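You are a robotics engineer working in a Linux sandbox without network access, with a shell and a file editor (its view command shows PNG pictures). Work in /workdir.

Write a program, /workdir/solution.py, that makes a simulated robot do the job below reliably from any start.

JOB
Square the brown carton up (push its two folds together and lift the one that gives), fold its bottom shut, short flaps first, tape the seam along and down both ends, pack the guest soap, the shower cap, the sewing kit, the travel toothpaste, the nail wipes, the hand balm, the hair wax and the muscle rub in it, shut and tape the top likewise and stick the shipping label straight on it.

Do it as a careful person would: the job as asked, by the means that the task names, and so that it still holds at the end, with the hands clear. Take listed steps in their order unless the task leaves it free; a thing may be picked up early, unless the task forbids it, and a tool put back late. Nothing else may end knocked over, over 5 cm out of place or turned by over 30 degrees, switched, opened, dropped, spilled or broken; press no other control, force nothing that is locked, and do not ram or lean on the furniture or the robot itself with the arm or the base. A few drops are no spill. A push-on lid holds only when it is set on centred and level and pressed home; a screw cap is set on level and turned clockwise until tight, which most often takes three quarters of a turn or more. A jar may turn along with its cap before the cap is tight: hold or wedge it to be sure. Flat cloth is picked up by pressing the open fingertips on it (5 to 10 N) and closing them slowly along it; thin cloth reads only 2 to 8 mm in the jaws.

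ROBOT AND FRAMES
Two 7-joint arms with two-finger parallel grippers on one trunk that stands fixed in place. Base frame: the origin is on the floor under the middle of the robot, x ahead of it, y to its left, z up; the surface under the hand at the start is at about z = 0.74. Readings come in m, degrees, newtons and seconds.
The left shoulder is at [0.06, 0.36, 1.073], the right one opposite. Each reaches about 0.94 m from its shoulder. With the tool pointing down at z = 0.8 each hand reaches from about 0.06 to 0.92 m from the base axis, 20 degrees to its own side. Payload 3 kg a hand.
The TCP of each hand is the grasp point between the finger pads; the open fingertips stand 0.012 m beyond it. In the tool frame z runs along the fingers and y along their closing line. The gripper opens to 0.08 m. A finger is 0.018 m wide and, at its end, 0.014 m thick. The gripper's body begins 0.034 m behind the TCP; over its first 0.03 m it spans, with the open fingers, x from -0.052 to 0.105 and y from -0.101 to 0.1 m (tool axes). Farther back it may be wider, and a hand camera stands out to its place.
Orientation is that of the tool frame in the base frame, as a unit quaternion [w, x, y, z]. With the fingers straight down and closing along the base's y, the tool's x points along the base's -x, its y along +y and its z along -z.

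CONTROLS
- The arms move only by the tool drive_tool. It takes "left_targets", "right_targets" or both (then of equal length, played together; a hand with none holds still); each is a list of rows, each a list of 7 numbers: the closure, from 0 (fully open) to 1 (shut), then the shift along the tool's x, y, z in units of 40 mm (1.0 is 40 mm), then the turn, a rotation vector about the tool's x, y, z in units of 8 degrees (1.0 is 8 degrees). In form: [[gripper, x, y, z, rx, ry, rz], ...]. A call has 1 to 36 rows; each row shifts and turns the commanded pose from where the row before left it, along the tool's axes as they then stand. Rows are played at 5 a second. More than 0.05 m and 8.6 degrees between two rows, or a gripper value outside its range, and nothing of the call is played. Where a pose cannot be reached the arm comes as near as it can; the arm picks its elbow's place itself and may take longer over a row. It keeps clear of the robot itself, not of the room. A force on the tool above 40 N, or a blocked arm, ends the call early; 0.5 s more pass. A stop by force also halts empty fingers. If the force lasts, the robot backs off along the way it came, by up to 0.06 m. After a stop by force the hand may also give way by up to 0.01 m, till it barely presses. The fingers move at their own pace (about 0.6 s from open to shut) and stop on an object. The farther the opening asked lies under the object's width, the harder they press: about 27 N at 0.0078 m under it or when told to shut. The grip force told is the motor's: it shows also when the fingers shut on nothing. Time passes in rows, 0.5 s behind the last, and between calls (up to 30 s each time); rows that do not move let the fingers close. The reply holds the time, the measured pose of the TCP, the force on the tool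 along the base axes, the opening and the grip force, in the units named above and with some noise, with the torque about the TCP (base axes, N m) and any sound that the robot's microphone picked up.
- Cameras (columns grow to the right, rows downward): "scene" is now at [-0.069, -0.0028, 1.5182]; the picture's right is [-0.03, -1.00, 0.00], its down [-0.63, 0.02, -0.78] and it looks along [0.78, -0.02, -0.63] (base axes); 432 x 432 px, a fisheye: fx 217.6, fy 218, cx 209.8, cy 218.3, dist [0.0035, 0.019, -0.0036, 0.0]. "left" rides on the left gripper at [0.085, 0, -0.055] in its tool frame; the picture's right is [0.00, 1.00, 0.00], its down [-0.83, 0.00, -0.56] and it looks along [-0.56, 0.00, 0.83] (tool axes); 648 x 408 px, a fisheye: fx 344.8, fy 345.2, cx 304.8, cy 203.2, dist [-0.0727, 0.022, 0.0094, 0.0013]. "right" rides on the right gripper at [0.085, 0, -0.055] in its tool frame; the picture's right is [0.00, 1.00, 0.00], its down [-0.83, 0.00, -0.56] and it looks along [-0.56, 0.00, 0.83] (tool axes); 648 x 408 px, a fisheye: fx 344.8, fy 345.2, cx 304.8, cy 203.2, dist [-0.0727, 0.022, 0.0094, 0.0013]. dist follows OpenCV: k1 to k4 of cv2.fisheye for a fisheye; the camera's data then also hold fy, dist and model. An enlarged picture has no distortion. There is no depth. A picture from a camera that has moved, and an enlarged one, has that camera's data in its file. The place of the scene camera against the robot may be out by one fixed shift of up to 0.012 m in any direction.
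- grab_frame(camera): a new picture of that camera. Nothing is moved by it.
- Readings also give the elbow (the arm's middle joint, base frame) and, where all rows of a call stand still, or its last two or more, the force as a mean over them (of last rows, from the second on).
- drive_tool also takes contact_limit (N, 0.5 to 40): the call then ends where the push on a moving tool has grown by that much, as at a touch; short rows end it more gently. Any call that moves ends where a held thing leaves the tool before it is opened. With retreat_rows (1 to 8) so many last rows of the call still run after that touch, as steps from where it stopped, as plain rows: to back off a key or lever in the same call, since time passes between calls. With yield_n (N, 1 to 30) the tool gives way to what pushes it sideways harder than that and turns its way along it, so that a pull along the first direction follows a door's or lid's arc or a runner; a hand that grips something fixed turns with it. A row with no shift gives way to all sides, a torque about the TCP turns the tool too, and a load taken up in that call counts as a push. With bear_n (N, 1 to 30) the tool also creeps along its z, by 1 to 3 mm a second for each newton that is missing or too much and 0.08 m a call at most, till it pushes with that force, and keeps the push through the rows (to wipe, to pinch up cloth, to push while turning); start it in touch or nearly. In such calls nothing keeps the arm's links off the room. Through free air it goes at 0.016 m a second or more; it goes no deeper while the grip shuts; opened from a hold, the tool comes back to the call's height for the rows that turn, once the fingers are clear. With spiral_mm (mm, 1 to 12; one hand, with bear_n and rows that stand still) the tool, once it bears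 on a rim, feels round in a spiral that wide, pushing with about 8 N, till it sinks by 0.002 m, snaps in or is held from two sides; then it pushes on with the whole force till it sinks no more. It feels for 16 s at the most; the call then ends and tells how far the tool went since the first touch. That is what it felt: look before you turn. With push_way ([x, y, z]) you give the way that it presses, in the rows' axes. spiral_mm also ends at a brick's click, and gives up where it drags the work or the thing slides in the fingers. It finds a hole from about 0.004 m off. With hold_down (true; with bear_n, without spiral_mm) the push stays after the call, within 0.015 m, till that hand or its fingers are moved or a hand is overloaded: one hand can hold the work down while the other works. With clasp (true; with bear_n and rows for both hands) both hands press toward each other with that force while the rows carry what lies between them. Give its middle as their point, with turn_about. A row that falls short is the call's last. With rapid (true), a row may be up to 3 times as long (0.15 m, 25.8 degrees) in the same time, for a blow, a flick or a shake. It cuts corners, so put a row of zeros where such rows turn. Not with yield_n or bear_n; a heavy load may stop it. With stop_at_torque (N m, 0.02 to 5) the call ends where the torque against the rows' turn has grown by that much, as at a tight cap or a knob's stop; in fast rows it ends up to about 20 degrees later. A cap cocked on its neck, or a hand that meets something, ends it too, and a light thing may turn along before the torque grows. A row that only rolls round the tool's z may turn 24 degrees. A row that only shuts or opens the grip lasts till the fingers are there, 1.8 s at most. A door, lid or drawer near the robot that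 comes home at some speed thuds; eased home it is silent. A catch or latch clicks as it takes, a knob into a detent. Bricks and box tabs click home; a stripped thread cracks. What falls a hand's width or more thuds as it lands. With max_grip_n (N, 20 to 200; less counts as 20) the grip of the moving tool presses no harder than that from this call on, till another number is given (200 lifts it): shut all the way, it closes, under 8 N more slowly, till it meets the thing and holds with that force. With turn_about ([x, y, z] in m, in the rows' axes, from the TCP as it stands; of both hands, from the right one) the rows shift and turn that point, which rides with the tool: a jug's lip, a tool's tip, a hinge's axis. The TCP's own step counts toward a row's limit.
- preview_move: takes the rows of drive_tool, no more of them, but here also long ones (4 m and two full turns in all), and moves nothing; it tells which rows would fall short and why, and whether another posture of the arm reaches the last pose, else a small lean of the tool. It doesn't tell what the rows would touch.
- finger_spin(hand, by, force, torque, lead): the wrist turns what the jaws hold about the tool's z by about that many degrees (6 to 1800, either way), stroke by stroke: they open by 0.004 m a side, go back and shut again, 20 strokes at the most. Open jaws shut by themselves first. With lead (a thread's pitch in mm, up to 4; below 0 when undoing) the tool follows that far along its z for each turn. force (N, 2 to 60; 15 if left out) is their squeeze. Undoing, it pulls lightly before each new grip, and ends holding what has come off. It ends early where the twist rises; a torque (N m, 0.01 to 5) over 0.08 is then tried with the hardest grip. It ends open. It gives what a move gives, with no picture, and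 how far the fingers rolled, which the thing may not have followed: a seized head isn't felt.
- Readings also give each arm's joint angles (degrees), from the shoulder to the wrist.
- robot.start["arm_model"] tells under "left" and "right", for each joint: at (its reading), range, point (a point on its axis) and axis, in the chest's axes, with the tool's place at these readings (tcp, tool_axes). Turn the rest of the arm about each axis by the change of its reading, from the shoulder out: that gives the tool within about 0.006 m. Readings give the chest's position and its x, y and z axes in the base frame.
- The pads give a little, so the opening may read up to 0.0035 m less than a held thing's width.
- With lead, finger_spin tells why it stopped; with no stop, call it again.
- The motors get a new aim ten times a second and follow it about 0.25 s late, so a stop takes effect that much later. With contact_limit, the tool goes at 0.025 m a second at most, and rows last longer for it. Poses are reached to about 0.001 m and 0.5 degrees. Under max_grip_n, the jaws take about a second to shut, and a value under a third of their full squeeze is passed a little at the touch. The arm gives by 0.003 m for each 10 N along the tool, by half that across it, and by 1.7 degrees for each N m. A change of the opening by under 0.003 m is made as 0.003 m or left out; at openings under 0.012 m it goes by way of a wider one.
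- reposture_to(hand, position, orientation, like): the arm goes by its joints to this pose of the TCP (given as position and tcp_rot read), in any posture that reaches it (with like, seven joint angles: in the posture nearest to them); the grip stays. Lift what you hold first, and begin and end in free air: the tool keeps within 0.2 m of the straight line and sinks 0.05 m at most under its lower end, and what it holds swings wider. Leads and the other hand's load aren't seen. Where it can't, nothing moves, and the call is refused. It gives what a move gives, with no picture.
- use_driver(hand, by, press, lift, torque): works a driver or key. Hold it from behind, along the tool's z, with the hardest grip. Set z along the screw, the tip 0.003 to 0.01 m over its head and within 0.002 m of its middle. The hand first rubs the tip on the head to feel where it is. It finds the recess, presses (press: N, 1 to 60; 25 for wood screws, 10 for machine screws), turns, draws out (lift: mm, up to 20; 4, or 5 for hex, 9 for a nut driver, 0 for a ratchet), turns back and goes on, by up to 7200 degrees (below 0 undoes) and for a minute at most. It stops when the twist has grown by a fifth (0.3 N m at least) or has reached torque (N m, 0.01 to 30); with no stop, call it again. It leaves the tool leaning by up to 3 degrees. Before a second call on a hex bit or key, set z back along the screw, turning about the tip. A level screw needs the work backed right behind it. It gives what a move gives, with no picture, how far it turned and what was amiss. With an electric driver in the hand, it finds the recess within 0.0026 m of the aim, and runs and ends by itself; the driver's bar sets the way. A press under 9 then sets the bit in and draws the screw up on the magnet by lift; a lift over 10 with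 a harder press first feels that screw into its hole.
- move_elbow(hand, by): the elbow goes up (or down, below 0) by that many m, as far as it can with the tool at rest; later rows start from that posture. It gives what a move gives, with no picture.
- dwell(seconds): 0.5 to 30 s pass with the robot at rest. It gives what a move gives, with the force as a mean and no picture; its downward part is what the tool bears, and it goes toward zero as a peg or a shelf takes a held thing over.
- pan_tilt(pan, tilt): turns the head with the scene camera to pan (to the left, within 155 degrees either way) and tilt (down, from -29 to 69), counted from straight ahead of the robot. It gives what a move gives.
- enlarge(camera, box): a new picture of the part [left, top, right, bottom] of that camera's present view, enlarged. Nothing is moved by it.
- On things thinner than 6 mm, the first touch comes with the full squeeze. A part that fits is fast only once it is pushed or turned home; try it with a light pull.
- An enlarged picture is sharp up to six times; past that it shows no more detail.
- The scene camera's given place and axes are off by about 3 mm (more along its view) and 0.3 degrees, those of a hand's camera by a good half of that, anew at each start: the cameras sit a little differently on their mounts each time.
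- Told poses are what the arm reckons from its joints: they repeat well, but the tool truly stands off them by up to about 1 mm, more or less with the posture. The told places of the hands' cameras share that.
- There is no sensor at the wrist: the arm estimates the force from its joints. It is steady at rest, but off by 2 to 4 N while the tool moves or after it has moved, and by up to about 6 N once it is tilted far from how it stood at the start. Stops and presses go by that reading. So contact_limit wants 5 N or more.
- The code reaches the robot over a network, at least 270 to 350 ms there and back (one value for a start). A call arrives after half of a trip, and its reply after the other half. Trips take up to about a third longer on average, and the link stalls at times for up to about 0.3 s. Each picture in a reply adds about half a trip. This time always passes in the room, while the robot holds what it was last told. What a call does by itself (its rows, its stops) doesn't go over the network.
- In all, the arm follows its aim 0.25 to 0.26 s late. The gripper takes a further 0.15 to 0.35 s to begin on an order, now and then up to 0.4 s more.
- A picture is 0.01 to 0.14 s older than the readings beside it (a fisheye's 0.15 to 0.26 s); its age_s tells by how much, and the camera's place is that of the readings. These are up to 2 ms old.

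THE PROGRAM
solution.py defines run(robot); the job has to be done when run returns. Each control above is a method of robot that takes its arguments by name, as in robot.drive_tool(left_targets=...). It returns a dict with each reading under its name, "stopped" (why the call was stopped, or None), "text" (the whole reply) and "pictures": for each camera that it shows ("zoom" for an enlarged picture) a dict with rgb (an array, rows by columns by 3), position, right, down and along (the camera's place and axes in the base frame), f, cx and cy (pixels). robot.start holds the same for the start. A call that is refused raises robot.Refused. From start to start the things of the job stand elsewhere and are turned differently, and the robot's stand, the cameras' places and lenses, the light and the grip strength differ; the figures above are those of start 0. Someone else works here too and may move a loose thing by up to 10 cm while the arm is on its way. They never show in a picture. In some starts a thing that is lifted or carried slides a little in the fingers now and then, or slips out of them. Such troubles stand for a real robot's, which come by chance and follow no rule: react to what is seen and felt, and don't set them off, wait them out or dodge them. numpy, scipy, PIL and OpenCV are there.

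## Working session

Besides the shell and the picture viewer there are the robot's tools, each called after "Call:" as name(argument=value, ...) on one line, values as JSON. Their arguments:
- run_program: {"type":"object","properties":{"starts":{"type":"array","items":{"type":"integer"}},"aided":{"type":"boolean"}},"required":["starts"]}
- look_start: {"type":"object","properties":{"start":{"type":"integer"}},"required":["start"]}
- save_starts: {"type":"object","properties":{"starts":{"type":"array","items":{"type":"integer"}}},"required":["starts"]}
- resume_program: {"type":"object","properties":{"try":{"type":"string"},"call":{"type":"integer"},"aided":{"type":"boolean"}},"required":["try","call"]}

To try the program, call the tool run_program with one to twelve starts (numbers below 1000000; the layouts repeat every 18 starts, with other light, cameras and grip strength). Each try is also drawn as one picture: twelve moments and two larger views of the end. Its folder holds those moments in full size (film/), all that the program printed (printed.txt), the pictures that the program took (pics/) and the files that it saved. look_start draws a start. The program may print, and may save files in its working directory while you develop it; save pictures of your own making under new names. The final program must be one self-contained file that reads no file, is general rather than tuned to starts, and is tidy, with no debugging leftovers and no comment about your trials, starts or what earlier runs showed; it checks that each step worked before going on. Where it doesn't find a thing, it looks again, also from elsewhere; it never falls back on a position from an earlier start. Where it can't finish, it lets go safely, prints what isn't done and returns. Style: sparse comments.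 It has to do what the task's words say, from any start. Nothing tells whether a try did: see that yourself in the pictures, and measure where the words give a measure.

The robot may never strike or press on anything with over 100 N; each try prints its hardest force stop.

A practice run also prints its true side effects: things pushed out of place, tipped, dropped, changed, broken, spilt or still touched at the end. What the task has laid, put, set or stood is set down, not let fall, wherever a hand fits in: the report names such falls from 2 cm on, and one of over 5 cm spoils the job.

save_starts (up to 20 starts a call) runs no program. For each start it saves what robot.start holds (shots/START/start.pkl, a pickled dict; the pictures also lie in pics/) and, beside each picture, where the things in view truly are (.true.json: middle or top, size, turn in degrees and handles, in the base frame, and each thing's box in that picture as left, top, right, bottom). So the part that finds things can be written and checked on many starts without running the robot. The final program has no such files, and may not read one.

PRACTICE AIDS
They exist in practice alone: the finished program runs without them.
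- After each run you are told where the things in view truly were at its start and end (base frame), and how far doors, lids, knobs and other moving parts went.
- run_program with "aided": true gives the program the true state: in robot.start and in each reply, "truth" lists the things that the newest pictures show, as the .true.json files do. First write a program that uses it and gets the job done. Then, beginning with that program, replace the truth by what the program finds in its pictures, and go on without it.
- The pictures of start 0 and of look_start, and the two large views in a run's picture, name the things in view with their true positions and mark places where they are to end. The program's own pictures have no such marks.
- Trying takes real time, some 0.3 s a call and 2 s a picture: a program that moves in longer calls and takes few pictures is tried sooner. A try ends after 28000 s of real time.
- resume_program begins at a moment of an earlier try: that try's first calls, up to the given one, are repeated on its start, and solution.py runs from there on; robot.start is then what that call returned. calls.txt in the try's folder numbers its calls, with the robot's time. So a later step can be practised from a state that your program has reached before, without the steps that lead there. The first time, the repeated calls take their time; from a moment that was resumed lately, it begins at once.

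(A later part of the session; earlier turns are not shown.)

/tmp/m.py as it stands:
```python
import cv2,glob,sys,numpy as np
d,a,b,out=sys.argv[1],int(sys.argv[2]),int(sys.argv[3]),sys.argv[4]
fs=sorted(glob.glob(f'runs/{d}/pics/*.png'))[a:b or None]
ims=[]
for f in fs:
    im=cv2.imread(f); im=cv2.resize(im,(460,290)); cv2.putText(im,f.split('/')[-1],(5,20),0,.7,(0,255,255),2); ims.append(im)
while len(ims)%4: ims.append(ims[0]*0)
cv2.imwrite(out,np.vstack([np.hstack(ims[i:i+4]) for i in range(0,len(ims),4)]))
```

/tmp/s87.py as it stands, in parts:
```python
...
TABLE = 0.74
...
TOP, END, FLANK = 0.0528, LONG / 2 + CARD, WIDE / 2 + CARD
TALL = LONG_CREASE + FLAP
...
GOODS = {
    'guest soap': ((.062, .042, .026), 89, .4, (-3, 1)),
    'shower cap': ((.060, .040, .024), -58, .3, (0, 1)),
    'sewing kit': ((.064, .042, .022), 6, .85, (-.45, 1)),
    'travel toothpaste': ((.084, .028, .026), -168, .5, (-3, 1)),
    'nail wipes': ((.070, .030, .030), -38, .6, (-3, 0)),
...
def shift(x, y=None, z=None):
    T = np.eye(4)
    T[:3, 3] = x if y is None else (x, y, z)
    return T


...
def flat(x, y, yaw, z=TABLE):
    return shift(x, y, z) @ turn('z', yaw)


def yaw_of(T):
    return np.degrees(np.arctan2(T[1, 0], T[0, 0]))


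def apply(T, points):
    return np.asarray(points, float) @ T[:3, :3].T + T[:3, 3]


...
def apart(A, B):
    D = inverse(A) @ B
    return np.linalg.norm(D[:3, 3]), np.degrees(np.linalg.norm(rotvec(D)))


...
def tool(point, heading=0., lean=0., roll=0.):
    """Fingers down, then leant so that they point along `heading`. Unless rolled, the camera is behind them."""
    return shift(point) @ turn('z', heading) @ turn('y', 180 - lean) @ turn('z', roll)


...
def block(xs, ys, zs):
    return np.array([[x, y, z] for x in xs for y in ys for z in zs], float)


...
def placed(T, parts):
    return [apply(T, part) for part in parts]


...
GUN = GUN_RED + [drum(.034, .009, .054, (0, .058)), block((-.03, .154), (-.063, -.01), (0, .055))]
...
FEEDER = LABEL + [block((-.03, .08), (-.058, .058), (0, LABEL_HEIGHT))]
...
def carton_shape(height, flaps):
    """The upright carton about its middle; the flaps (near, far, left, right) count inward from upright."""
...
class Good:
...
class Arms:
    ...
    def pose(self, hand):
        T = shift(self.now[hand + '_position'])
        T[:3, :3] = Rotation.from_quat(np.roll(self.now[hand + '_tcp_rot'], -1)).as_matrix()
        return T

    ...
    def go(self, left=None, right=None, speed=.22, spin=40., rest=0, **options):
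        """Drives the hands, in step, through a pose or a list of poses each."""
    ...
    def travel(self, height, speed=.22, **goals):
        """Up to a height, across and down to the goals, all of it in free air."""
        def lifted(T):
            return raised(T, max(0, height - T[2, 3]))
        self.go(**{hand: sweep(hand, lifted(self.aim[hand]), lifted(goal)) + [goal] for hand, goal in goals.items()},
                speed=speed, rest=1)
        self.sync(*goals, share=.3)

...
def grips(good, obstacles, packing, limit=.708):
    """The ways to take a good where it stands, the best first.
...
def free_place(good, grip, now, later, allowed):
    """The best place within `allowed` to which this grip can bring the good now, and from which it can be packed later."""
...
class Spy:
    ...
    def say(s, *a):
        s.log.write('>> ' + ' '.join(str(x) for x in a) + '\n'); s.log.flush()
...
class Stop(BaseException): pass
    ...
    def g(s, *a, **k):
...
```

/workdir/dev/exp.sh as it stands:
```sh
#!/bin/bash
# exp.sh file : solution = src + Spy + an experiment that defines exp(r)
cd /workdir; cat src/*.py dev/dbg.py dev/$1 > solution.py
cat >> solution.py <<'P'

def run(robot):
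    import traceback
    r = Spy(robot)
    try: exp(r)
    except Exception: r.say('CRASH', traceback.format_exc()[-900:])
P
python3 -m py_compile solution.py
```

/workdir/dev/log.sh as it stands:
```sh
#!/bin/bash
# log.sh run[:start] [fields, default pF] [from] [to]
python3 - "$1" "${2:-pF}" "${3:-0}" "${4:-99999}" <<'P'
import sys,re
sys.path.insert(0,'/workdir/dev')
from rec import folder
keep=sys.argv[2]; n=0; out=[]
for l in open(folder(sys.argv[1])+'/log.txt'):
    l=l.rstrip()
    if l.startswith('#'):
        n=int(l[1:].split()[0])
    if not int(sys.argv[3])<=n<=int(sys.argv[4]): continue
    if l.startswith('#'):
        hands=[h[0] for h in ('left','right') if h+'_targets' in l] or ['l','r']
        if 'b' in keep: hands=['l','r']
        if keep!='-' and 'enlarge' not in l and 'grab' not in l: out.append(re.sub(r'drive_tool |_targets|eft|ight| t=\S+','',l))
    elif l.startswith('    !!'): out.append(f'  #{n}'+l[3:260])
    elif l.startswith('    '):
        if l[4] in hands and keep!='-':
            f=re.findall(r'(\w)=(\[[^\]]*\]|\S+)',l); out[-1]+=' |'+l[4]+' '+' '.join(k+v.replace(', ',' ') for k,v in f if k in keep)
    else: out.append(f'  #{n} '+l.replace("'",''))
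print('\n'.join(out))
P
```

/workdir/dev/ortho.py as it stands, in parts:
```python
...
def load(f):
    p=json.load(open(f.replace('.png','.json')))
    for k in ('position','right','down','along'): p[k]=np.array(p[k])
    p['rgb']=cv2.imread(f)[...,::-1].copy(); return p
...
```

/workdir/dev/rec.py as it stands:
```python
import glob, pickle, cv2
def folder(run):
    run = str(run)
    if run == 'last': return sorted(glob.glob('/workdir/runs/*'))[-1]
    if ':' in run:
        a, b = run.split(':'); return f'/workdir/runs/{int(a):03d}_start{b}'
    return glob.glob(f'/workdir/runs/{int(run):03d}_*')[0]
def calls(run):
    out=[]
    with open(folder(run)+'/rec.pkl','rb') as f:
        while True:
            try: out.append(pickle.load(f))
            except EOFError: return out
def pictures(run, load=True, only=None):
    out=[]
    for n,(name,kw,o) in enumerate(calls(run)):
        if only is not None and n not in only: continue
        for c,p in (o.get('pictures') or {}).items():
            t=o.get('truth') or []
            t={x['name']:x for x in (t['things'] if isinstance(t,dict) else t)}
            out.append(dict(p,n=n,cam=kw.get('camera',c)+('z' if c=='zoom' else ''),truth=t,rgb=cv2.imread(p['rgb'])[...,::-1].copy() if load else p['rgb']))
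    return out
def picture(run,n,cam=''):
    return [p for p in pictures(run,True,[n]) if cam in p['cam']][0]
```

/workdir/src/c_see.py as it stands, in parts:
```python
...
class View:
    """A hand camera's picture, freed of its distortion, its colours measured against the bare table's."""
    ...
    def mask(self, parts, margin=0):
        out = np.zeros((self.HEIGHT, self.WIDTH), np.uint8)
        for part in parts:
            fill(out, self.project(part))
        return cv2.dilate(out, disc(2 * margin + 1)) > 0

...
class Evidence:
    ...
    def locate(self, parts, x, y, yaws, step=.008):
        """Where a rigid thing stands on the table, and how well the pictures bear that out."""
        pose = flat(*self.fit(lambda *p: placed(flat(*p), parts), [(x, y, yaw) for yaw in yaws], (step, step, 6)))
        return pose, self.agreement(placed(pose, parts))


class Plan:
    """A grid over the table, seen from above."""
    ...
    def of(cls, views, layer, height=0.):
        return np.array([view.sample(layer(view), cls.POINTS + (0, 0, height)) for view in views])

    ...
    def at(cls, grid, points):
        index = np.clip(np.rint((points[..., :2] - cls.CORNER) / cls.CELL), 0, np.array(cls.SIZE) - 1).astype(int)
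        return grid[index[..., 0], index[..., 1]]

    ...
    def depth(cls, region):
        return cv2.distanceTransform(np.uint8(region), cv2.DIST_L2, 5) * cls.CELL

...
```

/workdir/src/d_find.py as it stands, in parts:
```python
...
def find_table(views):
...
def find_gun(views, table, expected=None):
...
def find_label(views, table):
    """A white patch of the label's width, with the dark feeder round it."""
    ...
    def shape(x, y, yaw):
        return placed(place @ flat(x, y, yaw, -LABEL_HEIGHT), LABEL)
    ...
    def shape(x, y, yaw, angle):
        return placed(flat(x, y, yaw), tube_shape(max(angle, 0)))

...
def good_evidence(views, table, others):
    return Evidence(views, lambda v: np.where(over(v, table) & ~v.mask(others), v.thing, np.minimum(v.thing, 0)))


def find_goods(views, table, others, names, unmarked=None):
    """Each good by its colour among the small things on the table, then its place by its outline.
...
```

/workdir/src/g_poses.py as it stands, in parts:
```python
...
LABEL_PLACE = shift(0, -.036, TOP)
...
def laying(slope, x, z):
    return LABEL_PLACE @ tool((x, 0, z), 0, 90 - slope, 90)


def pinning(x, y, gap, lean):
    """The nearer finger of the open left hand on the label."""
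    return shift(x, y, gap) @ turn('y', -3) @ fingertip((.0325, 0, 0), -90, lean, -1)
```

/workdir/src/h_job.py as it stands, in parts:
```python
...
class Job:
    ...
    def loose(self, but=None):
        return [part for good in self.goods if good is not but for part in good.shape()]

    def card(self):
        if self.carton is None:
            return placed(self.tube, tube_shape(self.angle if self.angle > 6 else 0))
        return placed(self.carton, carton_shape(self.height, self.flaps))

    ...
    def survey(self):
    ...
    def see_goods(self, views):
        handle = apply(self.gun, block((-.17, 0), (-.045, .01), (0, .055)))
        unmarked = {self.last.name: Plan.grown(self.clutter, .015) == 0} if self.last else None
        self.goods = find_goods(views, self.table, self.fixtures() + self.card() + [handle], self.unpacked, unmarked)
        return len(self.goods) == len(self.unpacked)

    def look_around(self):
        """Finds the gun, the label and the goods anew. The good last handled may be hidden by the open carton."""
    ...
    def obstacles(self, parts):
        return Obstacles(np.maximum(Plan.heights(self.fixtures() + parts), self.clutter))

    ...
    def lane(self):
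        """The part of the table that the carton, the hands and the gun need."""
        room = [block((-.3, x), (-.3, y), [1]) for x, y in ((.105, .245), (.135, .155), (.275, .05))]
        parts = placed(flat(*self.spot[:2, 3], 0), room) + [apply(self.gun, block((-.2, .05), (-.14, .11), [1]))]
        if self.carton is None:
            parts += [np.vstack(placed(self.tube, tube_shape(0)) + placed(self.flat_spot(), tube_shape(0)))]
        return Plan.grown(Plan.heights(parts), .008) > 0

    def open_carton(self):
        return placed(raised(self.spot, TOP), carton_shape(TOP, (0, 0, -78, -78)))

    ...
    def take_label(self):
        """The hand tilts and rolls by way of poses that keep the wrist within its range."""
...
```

View /tmp/a.png

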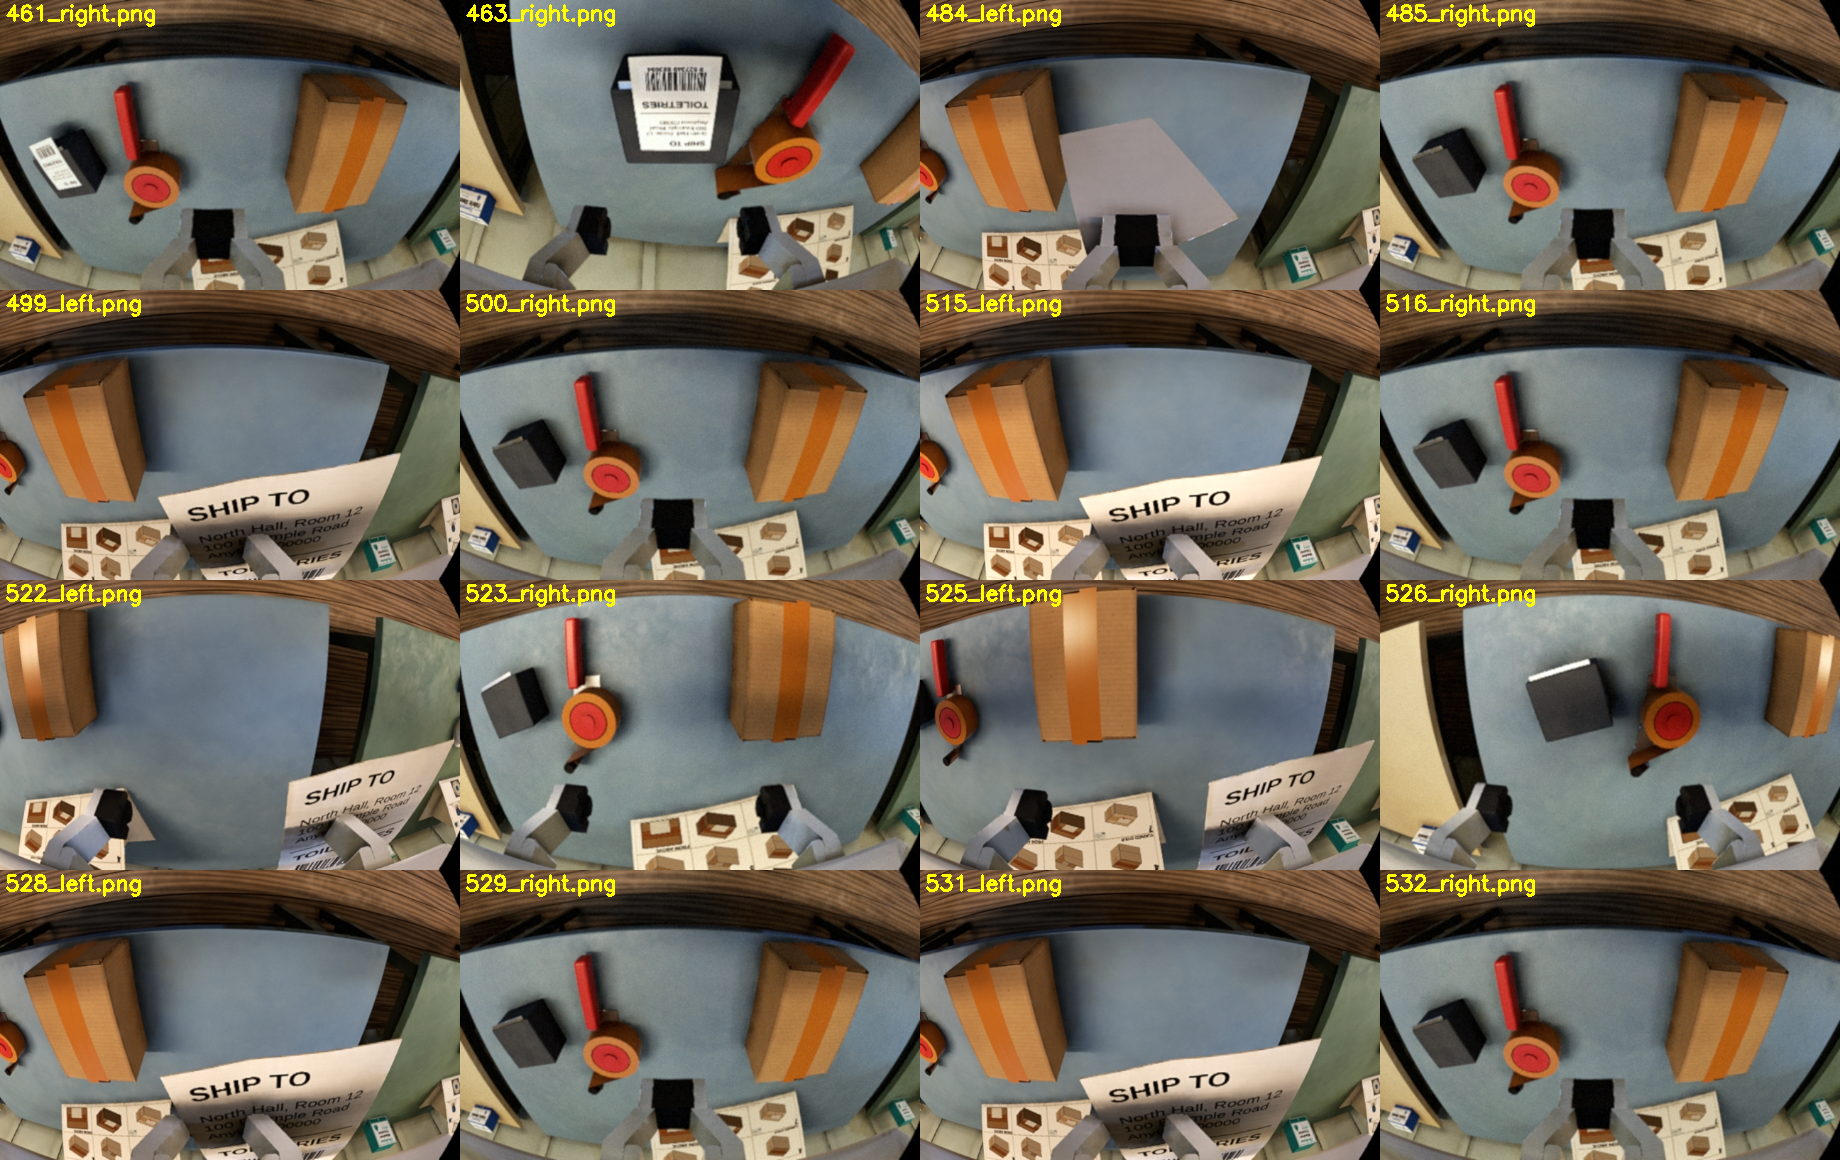

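View /workdir/runs/097_start139/film.png

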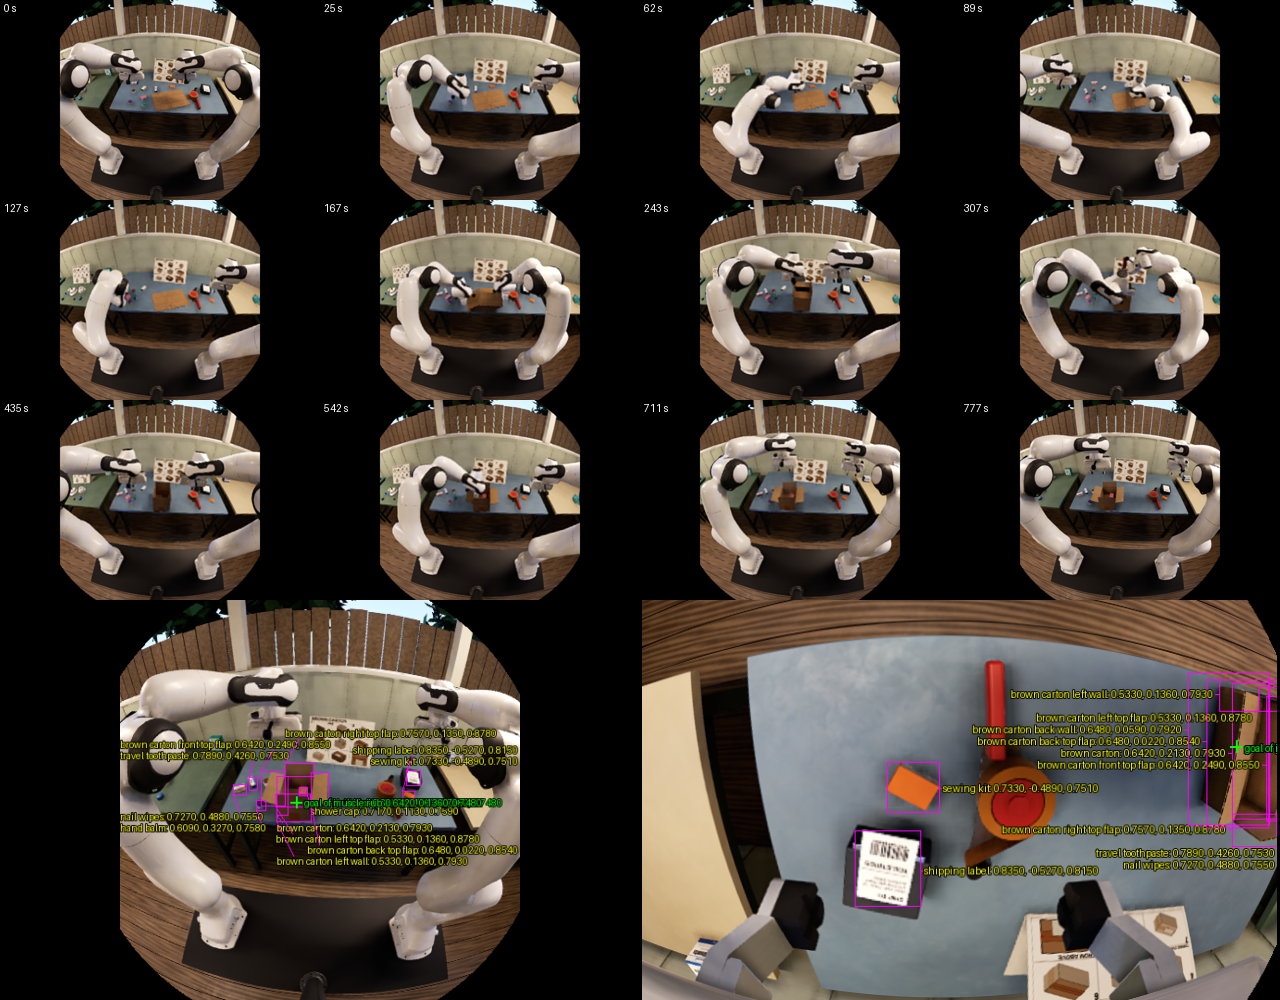

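```bash
cd /workdir; cat > dev/t21.py <<'E'
import sys,json,glob,cv2,numpy as np
exec(''.join(open(f).read() for f in sorted(glob.glob('/workdir/src/*.py'))))
def view(d,n,w=.08):
    f=glob.glob(f'/workdir/runs/{d}/pics/{n:03d}_*.json')[0]; p=json.load(open(f)); p['rgb']=cv2.imread(f[:-4]+'png')[...,::-1].copy()
    C=np.array([p['right'],p['down'],p['along']]).T; K=np.array([[0,1,0],[-.83,0,-.56],[-.56,0,.83]]).T
    T=np.eye(4); T[:3,:3]=Rotation.from_matrix(C@np.linalg.inv(K)).as_matrix(); T[:3,3]=p['position']-T[:3,:3]@[.085,0,-.055]
    return View(p,T,w)
if __name__=='__main__':
    d='097_start139'; V=[view(d,n) for n in (2,3,6,7)]
    table=find_table(V); gun=find_gun(V,table); label=find_label(V,table)
    fx=placed(gun,GUN)+placed(label,FEEDER); card=placed(flat(.645,0,0,TABLE+TOP),carton_shape(TOP,(0,0,-75,-75)))
    handle=apply(gun,block((-.17,0),(-.045,.01),(0,.055))); names=list(GOODS)[2:]
    for ns in ((271,272,274,275),):
        V=[view(d,n) for n in ns]
        print([(g.name,g.pose[:2,3].round(3),round(yaw_of(g.pose))) for g in find_goods(V,table,fx+card+[handle],names)])
        others=fx+card+[handle]; free={v:~v.mask(others,4) for v in V}
        S=Plan.of(V,lambda v:v.thing*free[v],.018); P=np.array([[.733,-.489,.74]])
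        print('solid',[Plan.at(s,P) for s in S],'table',Plan.at(table,P),Plan.at(Plan.depth(table),P))
    v=view(d,265,.06); ev=good_evidence([v],table,fx+card); size=GOODS['sewing kit'][0]
    p,fit=ev.locate(Good('k',size,False,np.eye(4)).shape(),.733,-.489,[60],.004); print(p[:2,3],yaw_of(p),fit)
    ims=[cv2.imread(glob.glob(f'/workdir/runs/{d}/pics/{n:03d}_*.png')[0]) for n in (265,272,275)]
    ims+=[cv2.cvtColor(np.uint8(np.clip(x.thing*127+128,0,255)),cv2.COLOR_GRAY2BGR) for x in (v,V[1],V[3])]
    ims=[cv2.resize(i,(648,408)) for i in ims]
    cv2.imwrite('/tmp/b.png',np.vstack([np.hstack(ims[:3]),np.hstack(ims[3:])]))
E
python3 dev/t21.py; sed -n '/^class View/,/^class Evidence/p' src/c_see.py | head -90; sed -n '/^def good_evidence/,/^def /p;/^def find_table/,/^def /p' src/*.py
cat > dev/x17.py <<'E'
def exp(r):
    j=Job(r); a=j.arms; j.height=TOP
    j.survey()
    j.carton=carton=j.tube@shift(0,-.1,.0135-TOP)
    def see(tag,*hands):
        for h in hands:
            out=r.grab_frame(camera=h)
            r.say(tag,h,[(t.get('middle'),t.get('turn_degrees',t.get('turn'))) for t in out.get('truth',[]) if 'shipping' in str(t.get('name'))],a.now['left_force'],a.now['right_force'])
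    def lay(*steps,**o): a.go(right=[carton@laying(*s) for s in steps],**o)
    def pin(gap): return carton@LABEL_PLACE@pinning(.042,.027,gap,43)
    r.say('place',(carton@LABEL_PLACE)[:3,3].round(3),yaw_of(carton))
    j.take_label()
    a.travel(0,left=tool((.55,.35,1)),right=tool((.6,-.3,1.02),150))
    lay((35,-.011,.14),rest=1); a.opening['left']=.052; a.travel(0,left=shift(0,.1,0)@pin(.05))
    lay((35,-.011,.085),speed=.08,rest=2); see('above','left','right')
    lay((35,-.014,.072),(42,-.026,.056),speed=.04,spin=15,rest=1); see('touch','left')
    lay((50,-.035,.038),(58,-.038,.022),speed=.04,spin=15,rest=1); see('laid','left','right')
    a.go(pin(.012),speed=.1,rest=2); see('over','left')
    r.say('END')
E
dev/exp.sh x17.py
```

```text
[('sewing kit', array([ 0.734, -0.49 ]), 62), ('travel toothpaste', array([0.789, 0.426]), 30), ('nail wipes', array([0.726, 0.488]), 119), ('hand balm', array([0.607, 0.327]), 46), ('hair wax', array([0.785, 0.33 ]), 0), ('muscle rub', array([0.686, 0.287]), 15)]
solid [array([0.], dtype=float32), array([1.], dtype=float32), array([1.], dtype=float32), array([1.], dtype=float32)] table [ True] [0.21499999]
[ 0.726875 -0.505   ] 60.375 0.9940561
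class View:
    """A hand camera's picture, freed of its distortion, its colours measured against the bare table's."""
    FOCAL, WIDTH, HEIGHT = 320., 900, 520

    def __init__(self, picture, pose, opening):
        self.position = np.array(picture['position'])
        self.axes = np.array([picture['right'], picture['down'], picture['along']])
        x, y = np.meshgrid((np.arange(self.WIDTH) - self.WIDTH / 2) / self.FOCAL,
                           (np.arange(self.HEIGHT) - self.HEIGHT / 2) / self.FOCAL)
        radius = np.hypot(x, y) + 1e-9
        angle = np.arctan(radius)
        scale = angle * np.polyval([*picture['dist'][::-1], 1], angle ** 2) / radius
        u = np.float32(picture['cx'] + picture['f'] * x * scale)
        v = np.float32(picture['cy'] + picture['fy'] * y * scale)
        rows, columns = picture['rgb'].shape[:2]
        own = [np.array([[x, side * (opening / 2 + y), z] for x in (-.01, .01) for y, z in
                         ((-.002, .013), (.015, .013), (-.002, -.01), (.029, -.034), (.006, -.034))])
               for side in (-1, 1)] + [block((0, .022), (-.1, .1), [-.034])]
        self.seen = (u > 0) & (v > 0) & (u < columns - 1) & (v < rows - 1) & ~self.mask(placed(pose, own))
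        self.weight = np.float32(self.seen * np.cos(angle) ** 3)
        self.measure_colours(cv2.remap(picture['rgb'], u, v, cv2.INTER_LINEAR))

    def measure_colours(self, rgb):
        g = np.log(cv2.GaussianBlur(np.float32(rgb), (0, 0), .7) + 12)
        tones = np.dstack([g[..., 0] - g[..., 2], 1.5 * g[..., 1] - .75 * (g[..., 0] + g[..., 2]), g.mean(2)])
        blue = self.seen & (tones[..., 0] < -.08) & (abs(tones[..., 1]) < .18) & (tones[..., 2] > 3.9)
        table = np.median(tones[blue], 0) if blue.any() else np.float32([-.2, 0, 4.8])

        def smooth(layer):
            small = cv2.resize(layer, None, fx=1 / 6, fy=1 / 6, interpolation=cv2.INTER_AREA)
            return cv2.resize(cv2.GaussianBlur(small, (0, 0), 4), (self.WIDTH, self.HEIGHT))

        def near(off, tolerance):
            return self.seen & (np.hypot(off[..., 0], off[..., 1]) < tolerance) & (abs(off[..., 2] + .2) < .6)

        def against(bare):
            bare = cv2.erode(np.float32(bare), disc(5))
            return tones - (smooth(tones * bare[..., None]) + .002 * table) / (smooth(bare)[..., None] + .002)

        edges = np.linalg.norm(cv2.morphologyEx(cv2.GaussianBlur(tones, (0, 0), 1.2), cv2.MORPH_GRADIENT, disc(3)), axis=2)
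        even = near(tones - table, .3) & (edges < .015 + 2 * np.median(edges[self.seen]))
        _, patches = cv2.connectedComponents(cv2.erode(np.uint8(even), disc(3)))

        def count(pixels):
            return np.bincount(patches[pixels & (patches > 0)], minlength=patches.max() + 1)[patches]

        large = .15 * count(blue).max()
        bare = count(blue) > large
        bare |= (count(even) > large) & (count(near(against(bare), .08)) > 300)
        warm, green, self.light = against(near(against(bare), .08)).transpose(2, 0, 1)
        odd = np.hypot(warm, green) + np.interp(self.light, (-2, -.8, -.7, 0, 1), (1, -.1, -.1, 0, .3))
        self.thing = cv2.morphologyEx(np.float32(np.clip(odd / .06 - 2, -1, 1)), cv2.MORPH_CLOSE, disc(3))
        self.hue = np.degrees(np.arctan2(green, warm - .22))
        self.strength = np.hypot(green, warm - .22)

    def coloured(self, hue, strength, light=(-3, 1), tolerance=16):
        lit = (self.light > light[0]) & (self.light < light[1])
        return (abs(wrap(self.hue - hue)) < tolerance) & (self.strength > strength) & lit

    def white(self):
        pale = np.uint8((self.thing > 0) & (self.strength < .3) & (self.light > -.05))
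        return cv2.morphologyEx(pale, cv2.MORPH_CLOSE, disc(15)) > 0

    def project(self, points):
        d = (points - self.position) @ self.axes.T
        return d[..., :2] / np.maximum(d[..., 2:], .01) * self.FOCAL + (self.WIDTH / 2, self.HEIGHT / 2)

    def mask(self, parts, margin=0):
        out = np.zeros((self.HEIGHT, self.WIDTH), np.uint8)
        for part in parts:
            fill(out, self.project(part))
        return cv2.dilate(out, disc(2 * margin + 1)) > 0

    def sample(self, layer, points):
        uv = np.float32(self.project(points))
        return cv2.remap(np.float32(layer * self.seen), uv[..., 0], uv[..., 1], cv2.INTER_LINEAR)


class Evidence:
def find_table(views):
    bare = cv2.erode(np.uint8((Plan.of(views, lambda v: v.thing) < -.5).any(0)), disc(5))
    _, labels, stats, _ = cv2.connectedComponentsWithStats(bare)
    if len(stats) < 2:
        raise Trouble('the table is not in view')
    large = np.flatnonzero(stats[1:, cv2.CC_STAT_AREA] > .15 * stats[1:, cv2.CC_STAT_AREA].max()) + 1
    table = np.zeros(Plan.SIZE, np.uint8)
    fill(table, cv2.boxPoints(cv2.minAreaRect(cv2.findNonZero(np.uint8(np.isin(labels, large))))))
    return cv2.dilate(table, disc(5)) > 0


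def over(view, region):
def good_evidence(views, table, others):
    return Evidence(views, lambda v: np.where(over(v, table) & ~v.mask(others), v.thing, np.minimum(v.thing, 0)))


def find_goods(views, table, others, names, unmarked=None):
```

View /tmp/b.png

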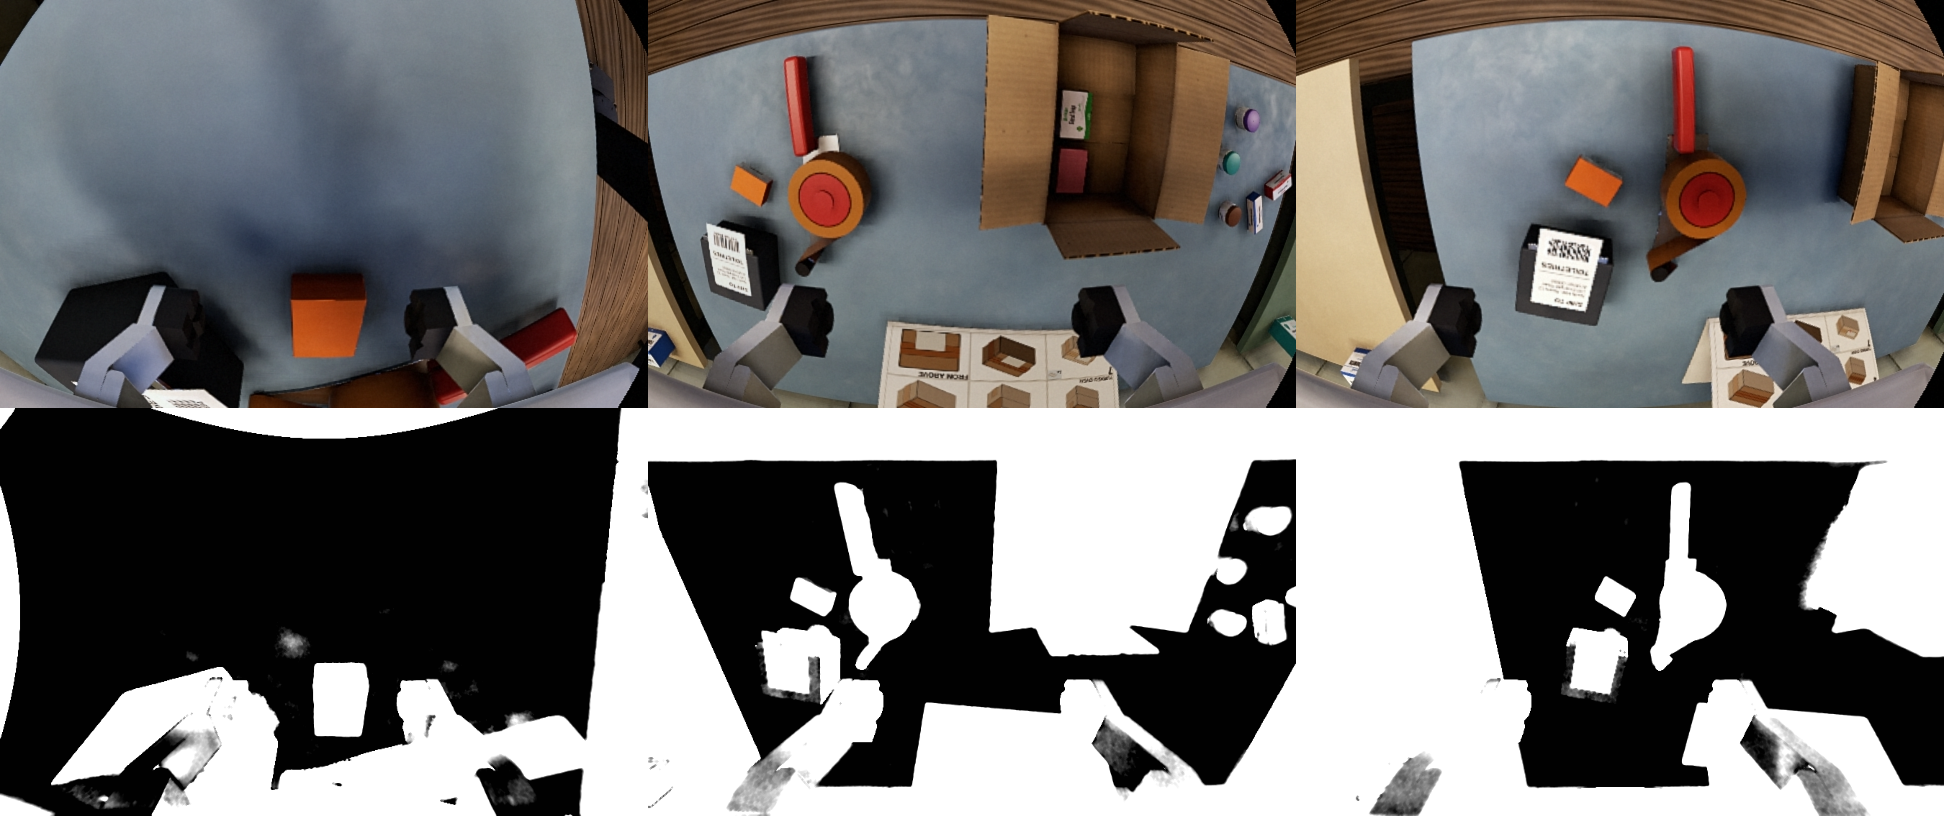

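```bash
cd /workdir; cat > dev/t22.py <<'E'
exec(open('/workdir/dev/t21.py').read().split("if __name__")[0])
import types
d='097_start139'; V=[view(d,n) for n in (2,3,6,7)]
j=Job.__new__(Job); j.last=None; j.carton=None; j.height=TALL; j.flaps=np.zeros(4); j.unpacked=list(GOODS); j.goods=[]
j.overviews=lambda: iter([V]); j.survey()
kit=[g for g in j.goods if g.name=='sewing kit'][0]
later=j.obstacles(j.open_carton()); allowed=(Plan.depth(j.table)>.025)&~j.lane(); now=j.obstacles(j.card()+j.loose(kit))
for grip in grips(kit,now,False)[:4]:
    c,p=free_place(kit,grip,now,later,allowed); print(grip.hand,round(grip.cost,2),round(c,2),None if p is None else (p[:2,3].round(3),round(yaw_of(p))))
    if p is not None:
        g=Good(kit.name,kit.size,False,p); print('   later',[(w.hand,round(w.cost,2)) for w in grips(g,later,True)])
j.carton=flat(.645,0,0,TABLE+TOP); j.height=TOP; j.flaps=np.array([0,0,-75,-75]); j.unpacked=list(GOODS)[2:]
V=[view(d,n) for n in (271,272,274,275)]; g0,l0=j.gun,j.label; j.look_around(); print(apart(g0,j.gun),apart(l0,j.label),j.gun[:2,3],yaw_of(j.gun),yaw_of(g0))
kit=j.goods[0]; now=j.obstacles(j.card()+j.loose(kit))
print(kit.name,kit.pose[:2,3],'pack',[(w.hand,round(w.cost,2)) for w in grips(kit,now,True)],'move',[(w.hand,round(w.cost,2)) for w in grips(kit,now,False)])
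im=np.dstack([np.clip(now.heights*3000,0,255),allowed*120,(j.clutter>0)*255]).astype(np.uint8); cv2.imwrite('/tmp/b.png',im)
j.carton=flat(.645,.136,0,TABLE+TOP); V=[view(d,n) for n in (287,288,290,291)]; j.see_goods(V); print([g.name for g in j.goods])
E
(python3 dev/t22.py > /tmp/t22.txt 2>&1 &) ; sed -n '/^class Plan/,/^class View/p' src/c_see.py | head -60
```

```text
class Plan:
    """A grid over the table, seen from above."""
    CELL, CORNER, SIZE = .0025, np.array([.35, -.9]), (320, 640)
    POINTS = np.dstack([*(np.indices(SIZE) * CELL + CORNER[:, None, None]), np.full(SIZE, TABLE)])

    @classmethod
    def of(cls, views, layer, height=0.):
        return np.array([view.sample(layer(view), cls.POINTS + (0, 0, height)) for view in views])

    @classmethod
    def peak(cls, grid, width):
        smooth = cv2.GaussianBlur(np.float32(grid), (0, 0), width / cls.CELL / 3)
        return (*cls.POINTS[np.unravel_index(smooth.argmax(), cls.SIZE)][:2], smooth.max())

    @classmethod
    def around(cls, x, y, radius):
        return np.linalg.norm(cls.POINTS[..., :2] - (x, y), axis=2) < radius

    @classmethod
    def heights(cls, parts):
        grid = np.zeros(cls.SIZE, np.float32)
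        for part in sorted(parts, key=lambda p: p[:, 2].max()):
            fill(grid, (part[:, 1::-1] - cls.CORNER[::-1]) / cls.CELL, float(part[:, 2].max() - TABLE))
        return grid

    @classmethod
    def at(cls, grid, points):
        index = np.clip(np.rint((points[..., :2] - cls.CORNER) / cls.CELL), 0, np.array(cls.SIZE) - 1).astype(int)
        return grid[index[..., 0], index[..., 1]]

    @classmethod
    def depth(cls, region):
        return cv2.distanceTransform(np.uint8(region), cv2.DIST_L2, 5) * cls.CELL

    @classmethod
    def grown(cls, grid, by):
        return cv2.dilate(np.float32(grid), disc(2 * round(by / cls.CELL) + 1))
```

Call:
run_program(starts=[140,134], aided=true)

```text
start 140: the program ran to its end; ended at 63 s after 28 calls; force stops 0; side effects: parcel label is still touched; parcel left top is still touched; picture: runs/098_start140/film.png
truly, at the start (base frame, m): brown carton middle [0.662, -0.034, 0.742], turned -84.0 degrees; guest soap middle [0.663, 0.153, 0.753], turned -131.0 degrees; brown carton inside top [0.618, -0.038, 0.818], turned -84.0 degrees; shower cap middle [0.609, 0.262, 0.752], turned 168.0 degrees; sewing kit middle [0.708, 0.286, 0.751], turned -170.0 degrees; travel toothpaste middle [0.856, 0.126, 0.753], turned -102.0 degrees; nail wipes middle [0.943, 0.253, 0.755], turned 122.0 degrees; hand balm middle [0.761, 0.188, 0.758], turned 153.0 degrees; hair wax middle [0.854, 0.035, 0.758], turned -90.0 degrees; muscle rub middle [0.829, 0.35, 0.758], turned 151.0 degrees; shipping label middle [0.678, -0.53, 0.815], turned -75.0 degrees; brown carton back bottom flap middle [0.588, -0.192, 0.751], turned to 0.0 degrees (shut 90.0, open 0.0); red tape gun middle [0.71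, -0.35, 0.769], turned 1.0 degrees; brown carton back wall middle [0.677, -0.183, 0.751], turned to 178.0 degrees (shut 90.0, open 0.0); brown carton back top flap middle [0.765, -0.174, 0.751], turned to 0.0 degrees (shut 90.0, open 0.0); label feeder middle [0.703, -0.523, 0.777], turned -75.0 degrees
truly, at the end (base frame, m): brown carton middle [0.659, -0.034, 0.743], turned -84.0 degrees; guest soap middle [0.663, 0.153, 0.753], turned -131.0 degrees; brown carton inside top [0.615, -0.039, 0.819], turned -84.0 degrees; shower cap middle [0.609, 0.262, 0.752], turned 168.0 degrees; sewing kit middle [0.708, 0.286, 0.751], turned -170.0 degrees; hand balm middle [0.761, 0.188, 0.758], turned 153.0 degrees; hair wax middle [0.854, 0.035, 0.758], turned -90.0 degrees; shipping label middle [0.683, -0.169, 0.769], turned -84.0 degrees; brown carton back wall middle [0.674, -0.183, 0.75], turned to 178.0 degrees (shut 90.0, open 0.0); brown carton back top flap middle [0.762, -0.174, 0.75], turned to 0.0 degrees (shut 90.0, open 0.0); brown carton back bottom flap middle [0.585, -0.192, 0.75], turned to 0.0 degrees (shut 90.0, open 0.0); brown carton front top flap middle [0.748, -0.025, 0.743], turned to 0.0 degrees (shut 90.0, open 0.0); brown carton left top flap middle [0.74, 0.009, 0.749], turned to 0.4 degrees (shut 90.0, open 0.0); brown carton front bottom flap middle [0.571, -0.042, 0.743], turned to 0.1 degrees (shut 90.0, open 0.0); brown carton left wall middle [0.656, 0.001, 0.75], turned to 2.0 degrees (shut 90.0, open 0.0); brown carton left bottom flap middle [0.571, -0.007, 0.75], turned to 0.0 degrees (shut 90.0, open 0.0)
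truly, parts that move: brown carton back bottom flap turns from 90 (shut) to 0 (open) degrees: 0 at the start, 0 to 0 on the way, 0 at the end; brown carton back wall turns from 90 (shut) to 0 (open) degrees: 178 at the start, 178 to 178 on the way, 178 at the end; brown carton back top flap turns from 90 (shut) to 0 (open) degrees: 0 at the start, 0 to 0 on the way, 0 at the end; brown carton front bottom flap turns from 90 (shut) to 0 (open) degrees: 0 at the start, 0 to 0.1 on the way, 0.1 at the end; brown carton left wall turns from 90 (shut) to 0 (open) degrees: 2 at the start, 2 to 2 on the way, 2 at the end; brown carton left top flap turns from 90 (shut) to 0 (open) degrees: 0 at the start, 0 to 0.4 on the way, 0.4 at the end; brown carton left bottom flap turns from 90 (shut) to 0 (open) degrees: 0 at the start, 0 to 0 on the way, 0 at the end; brown carton front top flap turns from 90 (shut) to 0 (open) degrees: 0 at the start, 0 to 0 on the way, 0 at the end

start 134: the program ran to its end; ended at 62 s after 28 calls; force stops 0; side effects: parcel label is still touched; parcel left top is still touched; picture: runs/098_start134/film.png
truly, at the start (base frame, m): brown carton middle [0.705, 0.035, 0.742], turned -90.0 degrees; guest soap middle [0.718, 0.224, 0.753], turned 69.0 degrees; brown carton inside top [0.66, 0.035, 0.818], turned -90.0 degrees; shower cap middle [0.894, 0.11, 0.752], turned 107.0 degrees; sewing kit middle [0.876, 0.272, 0.751], turned -83.0 degrees; travel toothpaste middle [0.878, -0.061, 0.753], turned -78.0 degrees; nail wipes middle [0.809, 0.408, 0.755], turned -143.0 degrees; hand balm middle [0.583, 0.211, 0.758], turned 81.0 degrees; hair wax middle [0.7, 0.392, 0.758], turned -112.0 degrees; muscle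 rub middle [0.767, 0.293, 0.758], turned 92.0 degrees; shipping label middle [0.795, -0.455, 0.815], turned -90.0 degrees; brown carton back bottom flap middle [0.616, -0.115, 0.751], turned to 0.0 degrees (shut 90.0, open 0.0); brown carton back wall middle [0.705, -0.115, 0.751], turned to 178.0 degrees (shut 90.0, open 0.0); red tape gun middle [0.719, -0.321, 0.769], turned 2.0 degrees; brown carton back top flap middle [0.794, -0.115, 0.751], turned to 0.0 degrees (shut 90.0, open 0.0); brown carton front bottom flap middle [0.616, 0.035, 0.742], turned to 0.0 degrees (shut 90.0, open 0.0)
truly, at the end (base frame, m): brown carton middle [0.702, 0.036, 0.742], turned -90.0 degrees; guest soap middle [0.718, 0.224, 0.753], turned 69.0 degrees; brown carton inside top [0.658, 0.036, 0.819], turned -90.0 degrees; shower cap middle [0.894, 0.11, 0.752], turned 107.0 degrees; travel toothpaste middle [0.878, -0.061, 0.753], turned -78.0 degrees; hand balm middle [0.583, 0.211, 0.758], turned 81.0 degrees; shipping label middle [0.709, -0.102, 0.769], turned -90.0 degrees; brown carton back wall middle [0.702, -0.114, 0.751], turned to 178.0 degrees (shut 90.0, open 0.0); brown carton back top flap middle [0.791, -0.114, 0.751], turned to 0.0 degrees (shut 90.0, open 0.0); brown carton back bottom flap middle [0.614, -0.114, 0.751], turned to 0.0 degrees (shut 90.0, open 0.0); brown carton front top flap middle [0.791, 0.036, 0.742], turned to 0.0 degrees (shut 90.0, open 0.0); brown carton left top flap middle [0.787, 0.071, 0.749], turned to 0.0 degrees (shut 90.0, open 0.0); brown carton front bottom flap middle [0.614, 0.036, 0.742], turned to 0.1 degrees (shut 90.0, open 0.0); brown carton left wall middle [0.703, 0.071, 0.749], turned to 2.0 degrees (shut 90.0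, open 0.0); brown carton left bottom flap middle [0.618, 0.071, 0.748], turned to 0.0 degrees (shut 90.0, open 0.0); red tape gun middle [0.719, -0.321, 0.769], turned 2.0 degrees
truly, parts that move: brown carton back bottom flap turns from 90 (shut) to 0 (open) degrees: 0 at the start, 0 to 0 on the way, 0 at the end; brown carton back wall turns from 90 (shut) to 0 (open) degrees: 178 at the start, 178 to 178 on the way, 178 at the end; brown carton back top flap turns from 90 (shut) to 0 (open) degrees: 0 at the start, 0 to 0 on the way, 0 at the end; brown carton front bottom flap turns from 90 (shut) to 0 (open) degrees: 0 at the start, 0 to 0.1 on the way, 0.1 at the end; brown carton left bottom flap turns from 90 (shut) to 0 (open) degrees: 0 at the start, 0 to 0 on the way, 0 at the end; brown carton left wall turns from 90 (shut) to 0 (open) degrees: 2 at the start, 2 to 2 on the way, 2 at the end; brown carton left top flap turns from 90 (shut) to 0 (open) degrees: 0 at the start, 0 to 0 on the way, 0 at the end; brown carton right wall turns from 90 (shut) to 0 (open) degrees: 2 at the start, 2 to 2 on the way, 2 at the end
```

```bash
cd /workdir; cat /tmp/t22.txt; for s in 140 134; do dev/log.sh 98:$s - | cut -c1-220; done; python3 /tmp/m.py '098_start*' 0 0 /tmp/z.png; python3 - <<'E'
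import cv2,glob,numpy as np
rows=[]
for s in (140,134):
    fs=sorted(glob.glob(f'/workdir/runs/098_start{s}/pics/*.png'))[-6:]
    ims=[]
    for f in fs:
        im=cv2.resize(cv2.imread(f),(600,378)); cv2.putText(im,f'{s} '+f.split('/')[-1],(5,20),0,.7,(0,255,255),2); ims.append(im)
    rows+=[np.hstack(ims[:3]),np.hstack(ims[3:])]
cv2.imwrite('/tmp/a.png',np.vstack(rows))
E
```

```text
right 1.99 0.52 (array([ 0.7  , -0.575]), 60)
   later [('right', np.float64(-0.64)), ('right', np.float64(-0.1)), ('right', np.float64(0.08)), ('right', np.float64(0.62))]
right 2.23 0.52 (array([ 0.7  , -0.575]), 60)
   later [('right', np.float64(-0.64)), ('right', np.float64(-0.1)), ('right', np.float64(0.08)), ('right', np.float64(0.62))]
(np.float64(0.0016298006013006703), np.float64(3.600447794263753e-16)) (np.float64(1.1102230246251565e-16), np.float64(0.18749999999999908)) [ 0.7095   -0.356375] 2.906250000000001 2.9062500000000004
sewing kit [ 0.7345  -0.49025] pack [] move []
['sewing kit', 'travel toothpaste', 'nail wipes', 'hand balm', 'hair wax']
  #6 >> place [ 0.675 -0.172  0.754] 5.8125
  #20 >> above left [(None, None)] [-2.6, 0.8, 1.0] [-0.5, -0.1, 0.2]
  #21 >> above right [(None, None)] [-2.6, 0.8, 1.0] [-0.5, -0.1, 0.2]
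  #23 >> touch left [(None, None)] [-3.0, 0.7, 0.6] [1.3, -0.8, 1.7]
  #25 >> laid left [(None, None)] [-2.8, 0.0, 0.2] [-1.3, -3.5, 9.1]
  #26 >> laid right [(None, None)] [-2.8, 0.0, 0.2] [-1.3, -3.5, 9.1]
  #28 >> over left [(None, None)] [-2.6, -0.4, 3.6] [0.3, -1.9, 9.1]
  #28 >> END
  #6 >> place [ 0.702 -0.102  0.754] -0.0625
  #20 >> above left [(None, None)] [1.1, 1.0, -1.0] [1.5, 0.8, 0.1]
  #21 >> above right [(None, None)] [1.1, 1.0, -1.0] [1.5, 0.8, 0.1]
  #23 >> touch left [(None, None)] [1.1, 1.1, -0.9] [1.5, 1.2, 1.7]
  #25 >> laid left [(None, None)] [2.0, 1.2, -1.1] [0.1, -1.6, 8.4]
  #26 >> laid right [(None, None)] [2.0, 1.2, -1.1] [0.1, -1.6, 8.4]
  #28 >> over left [(None, None)] [-0.4, 1.2, -1.3] [0.3, -1.4, 8.8]
  #28 >> END
```

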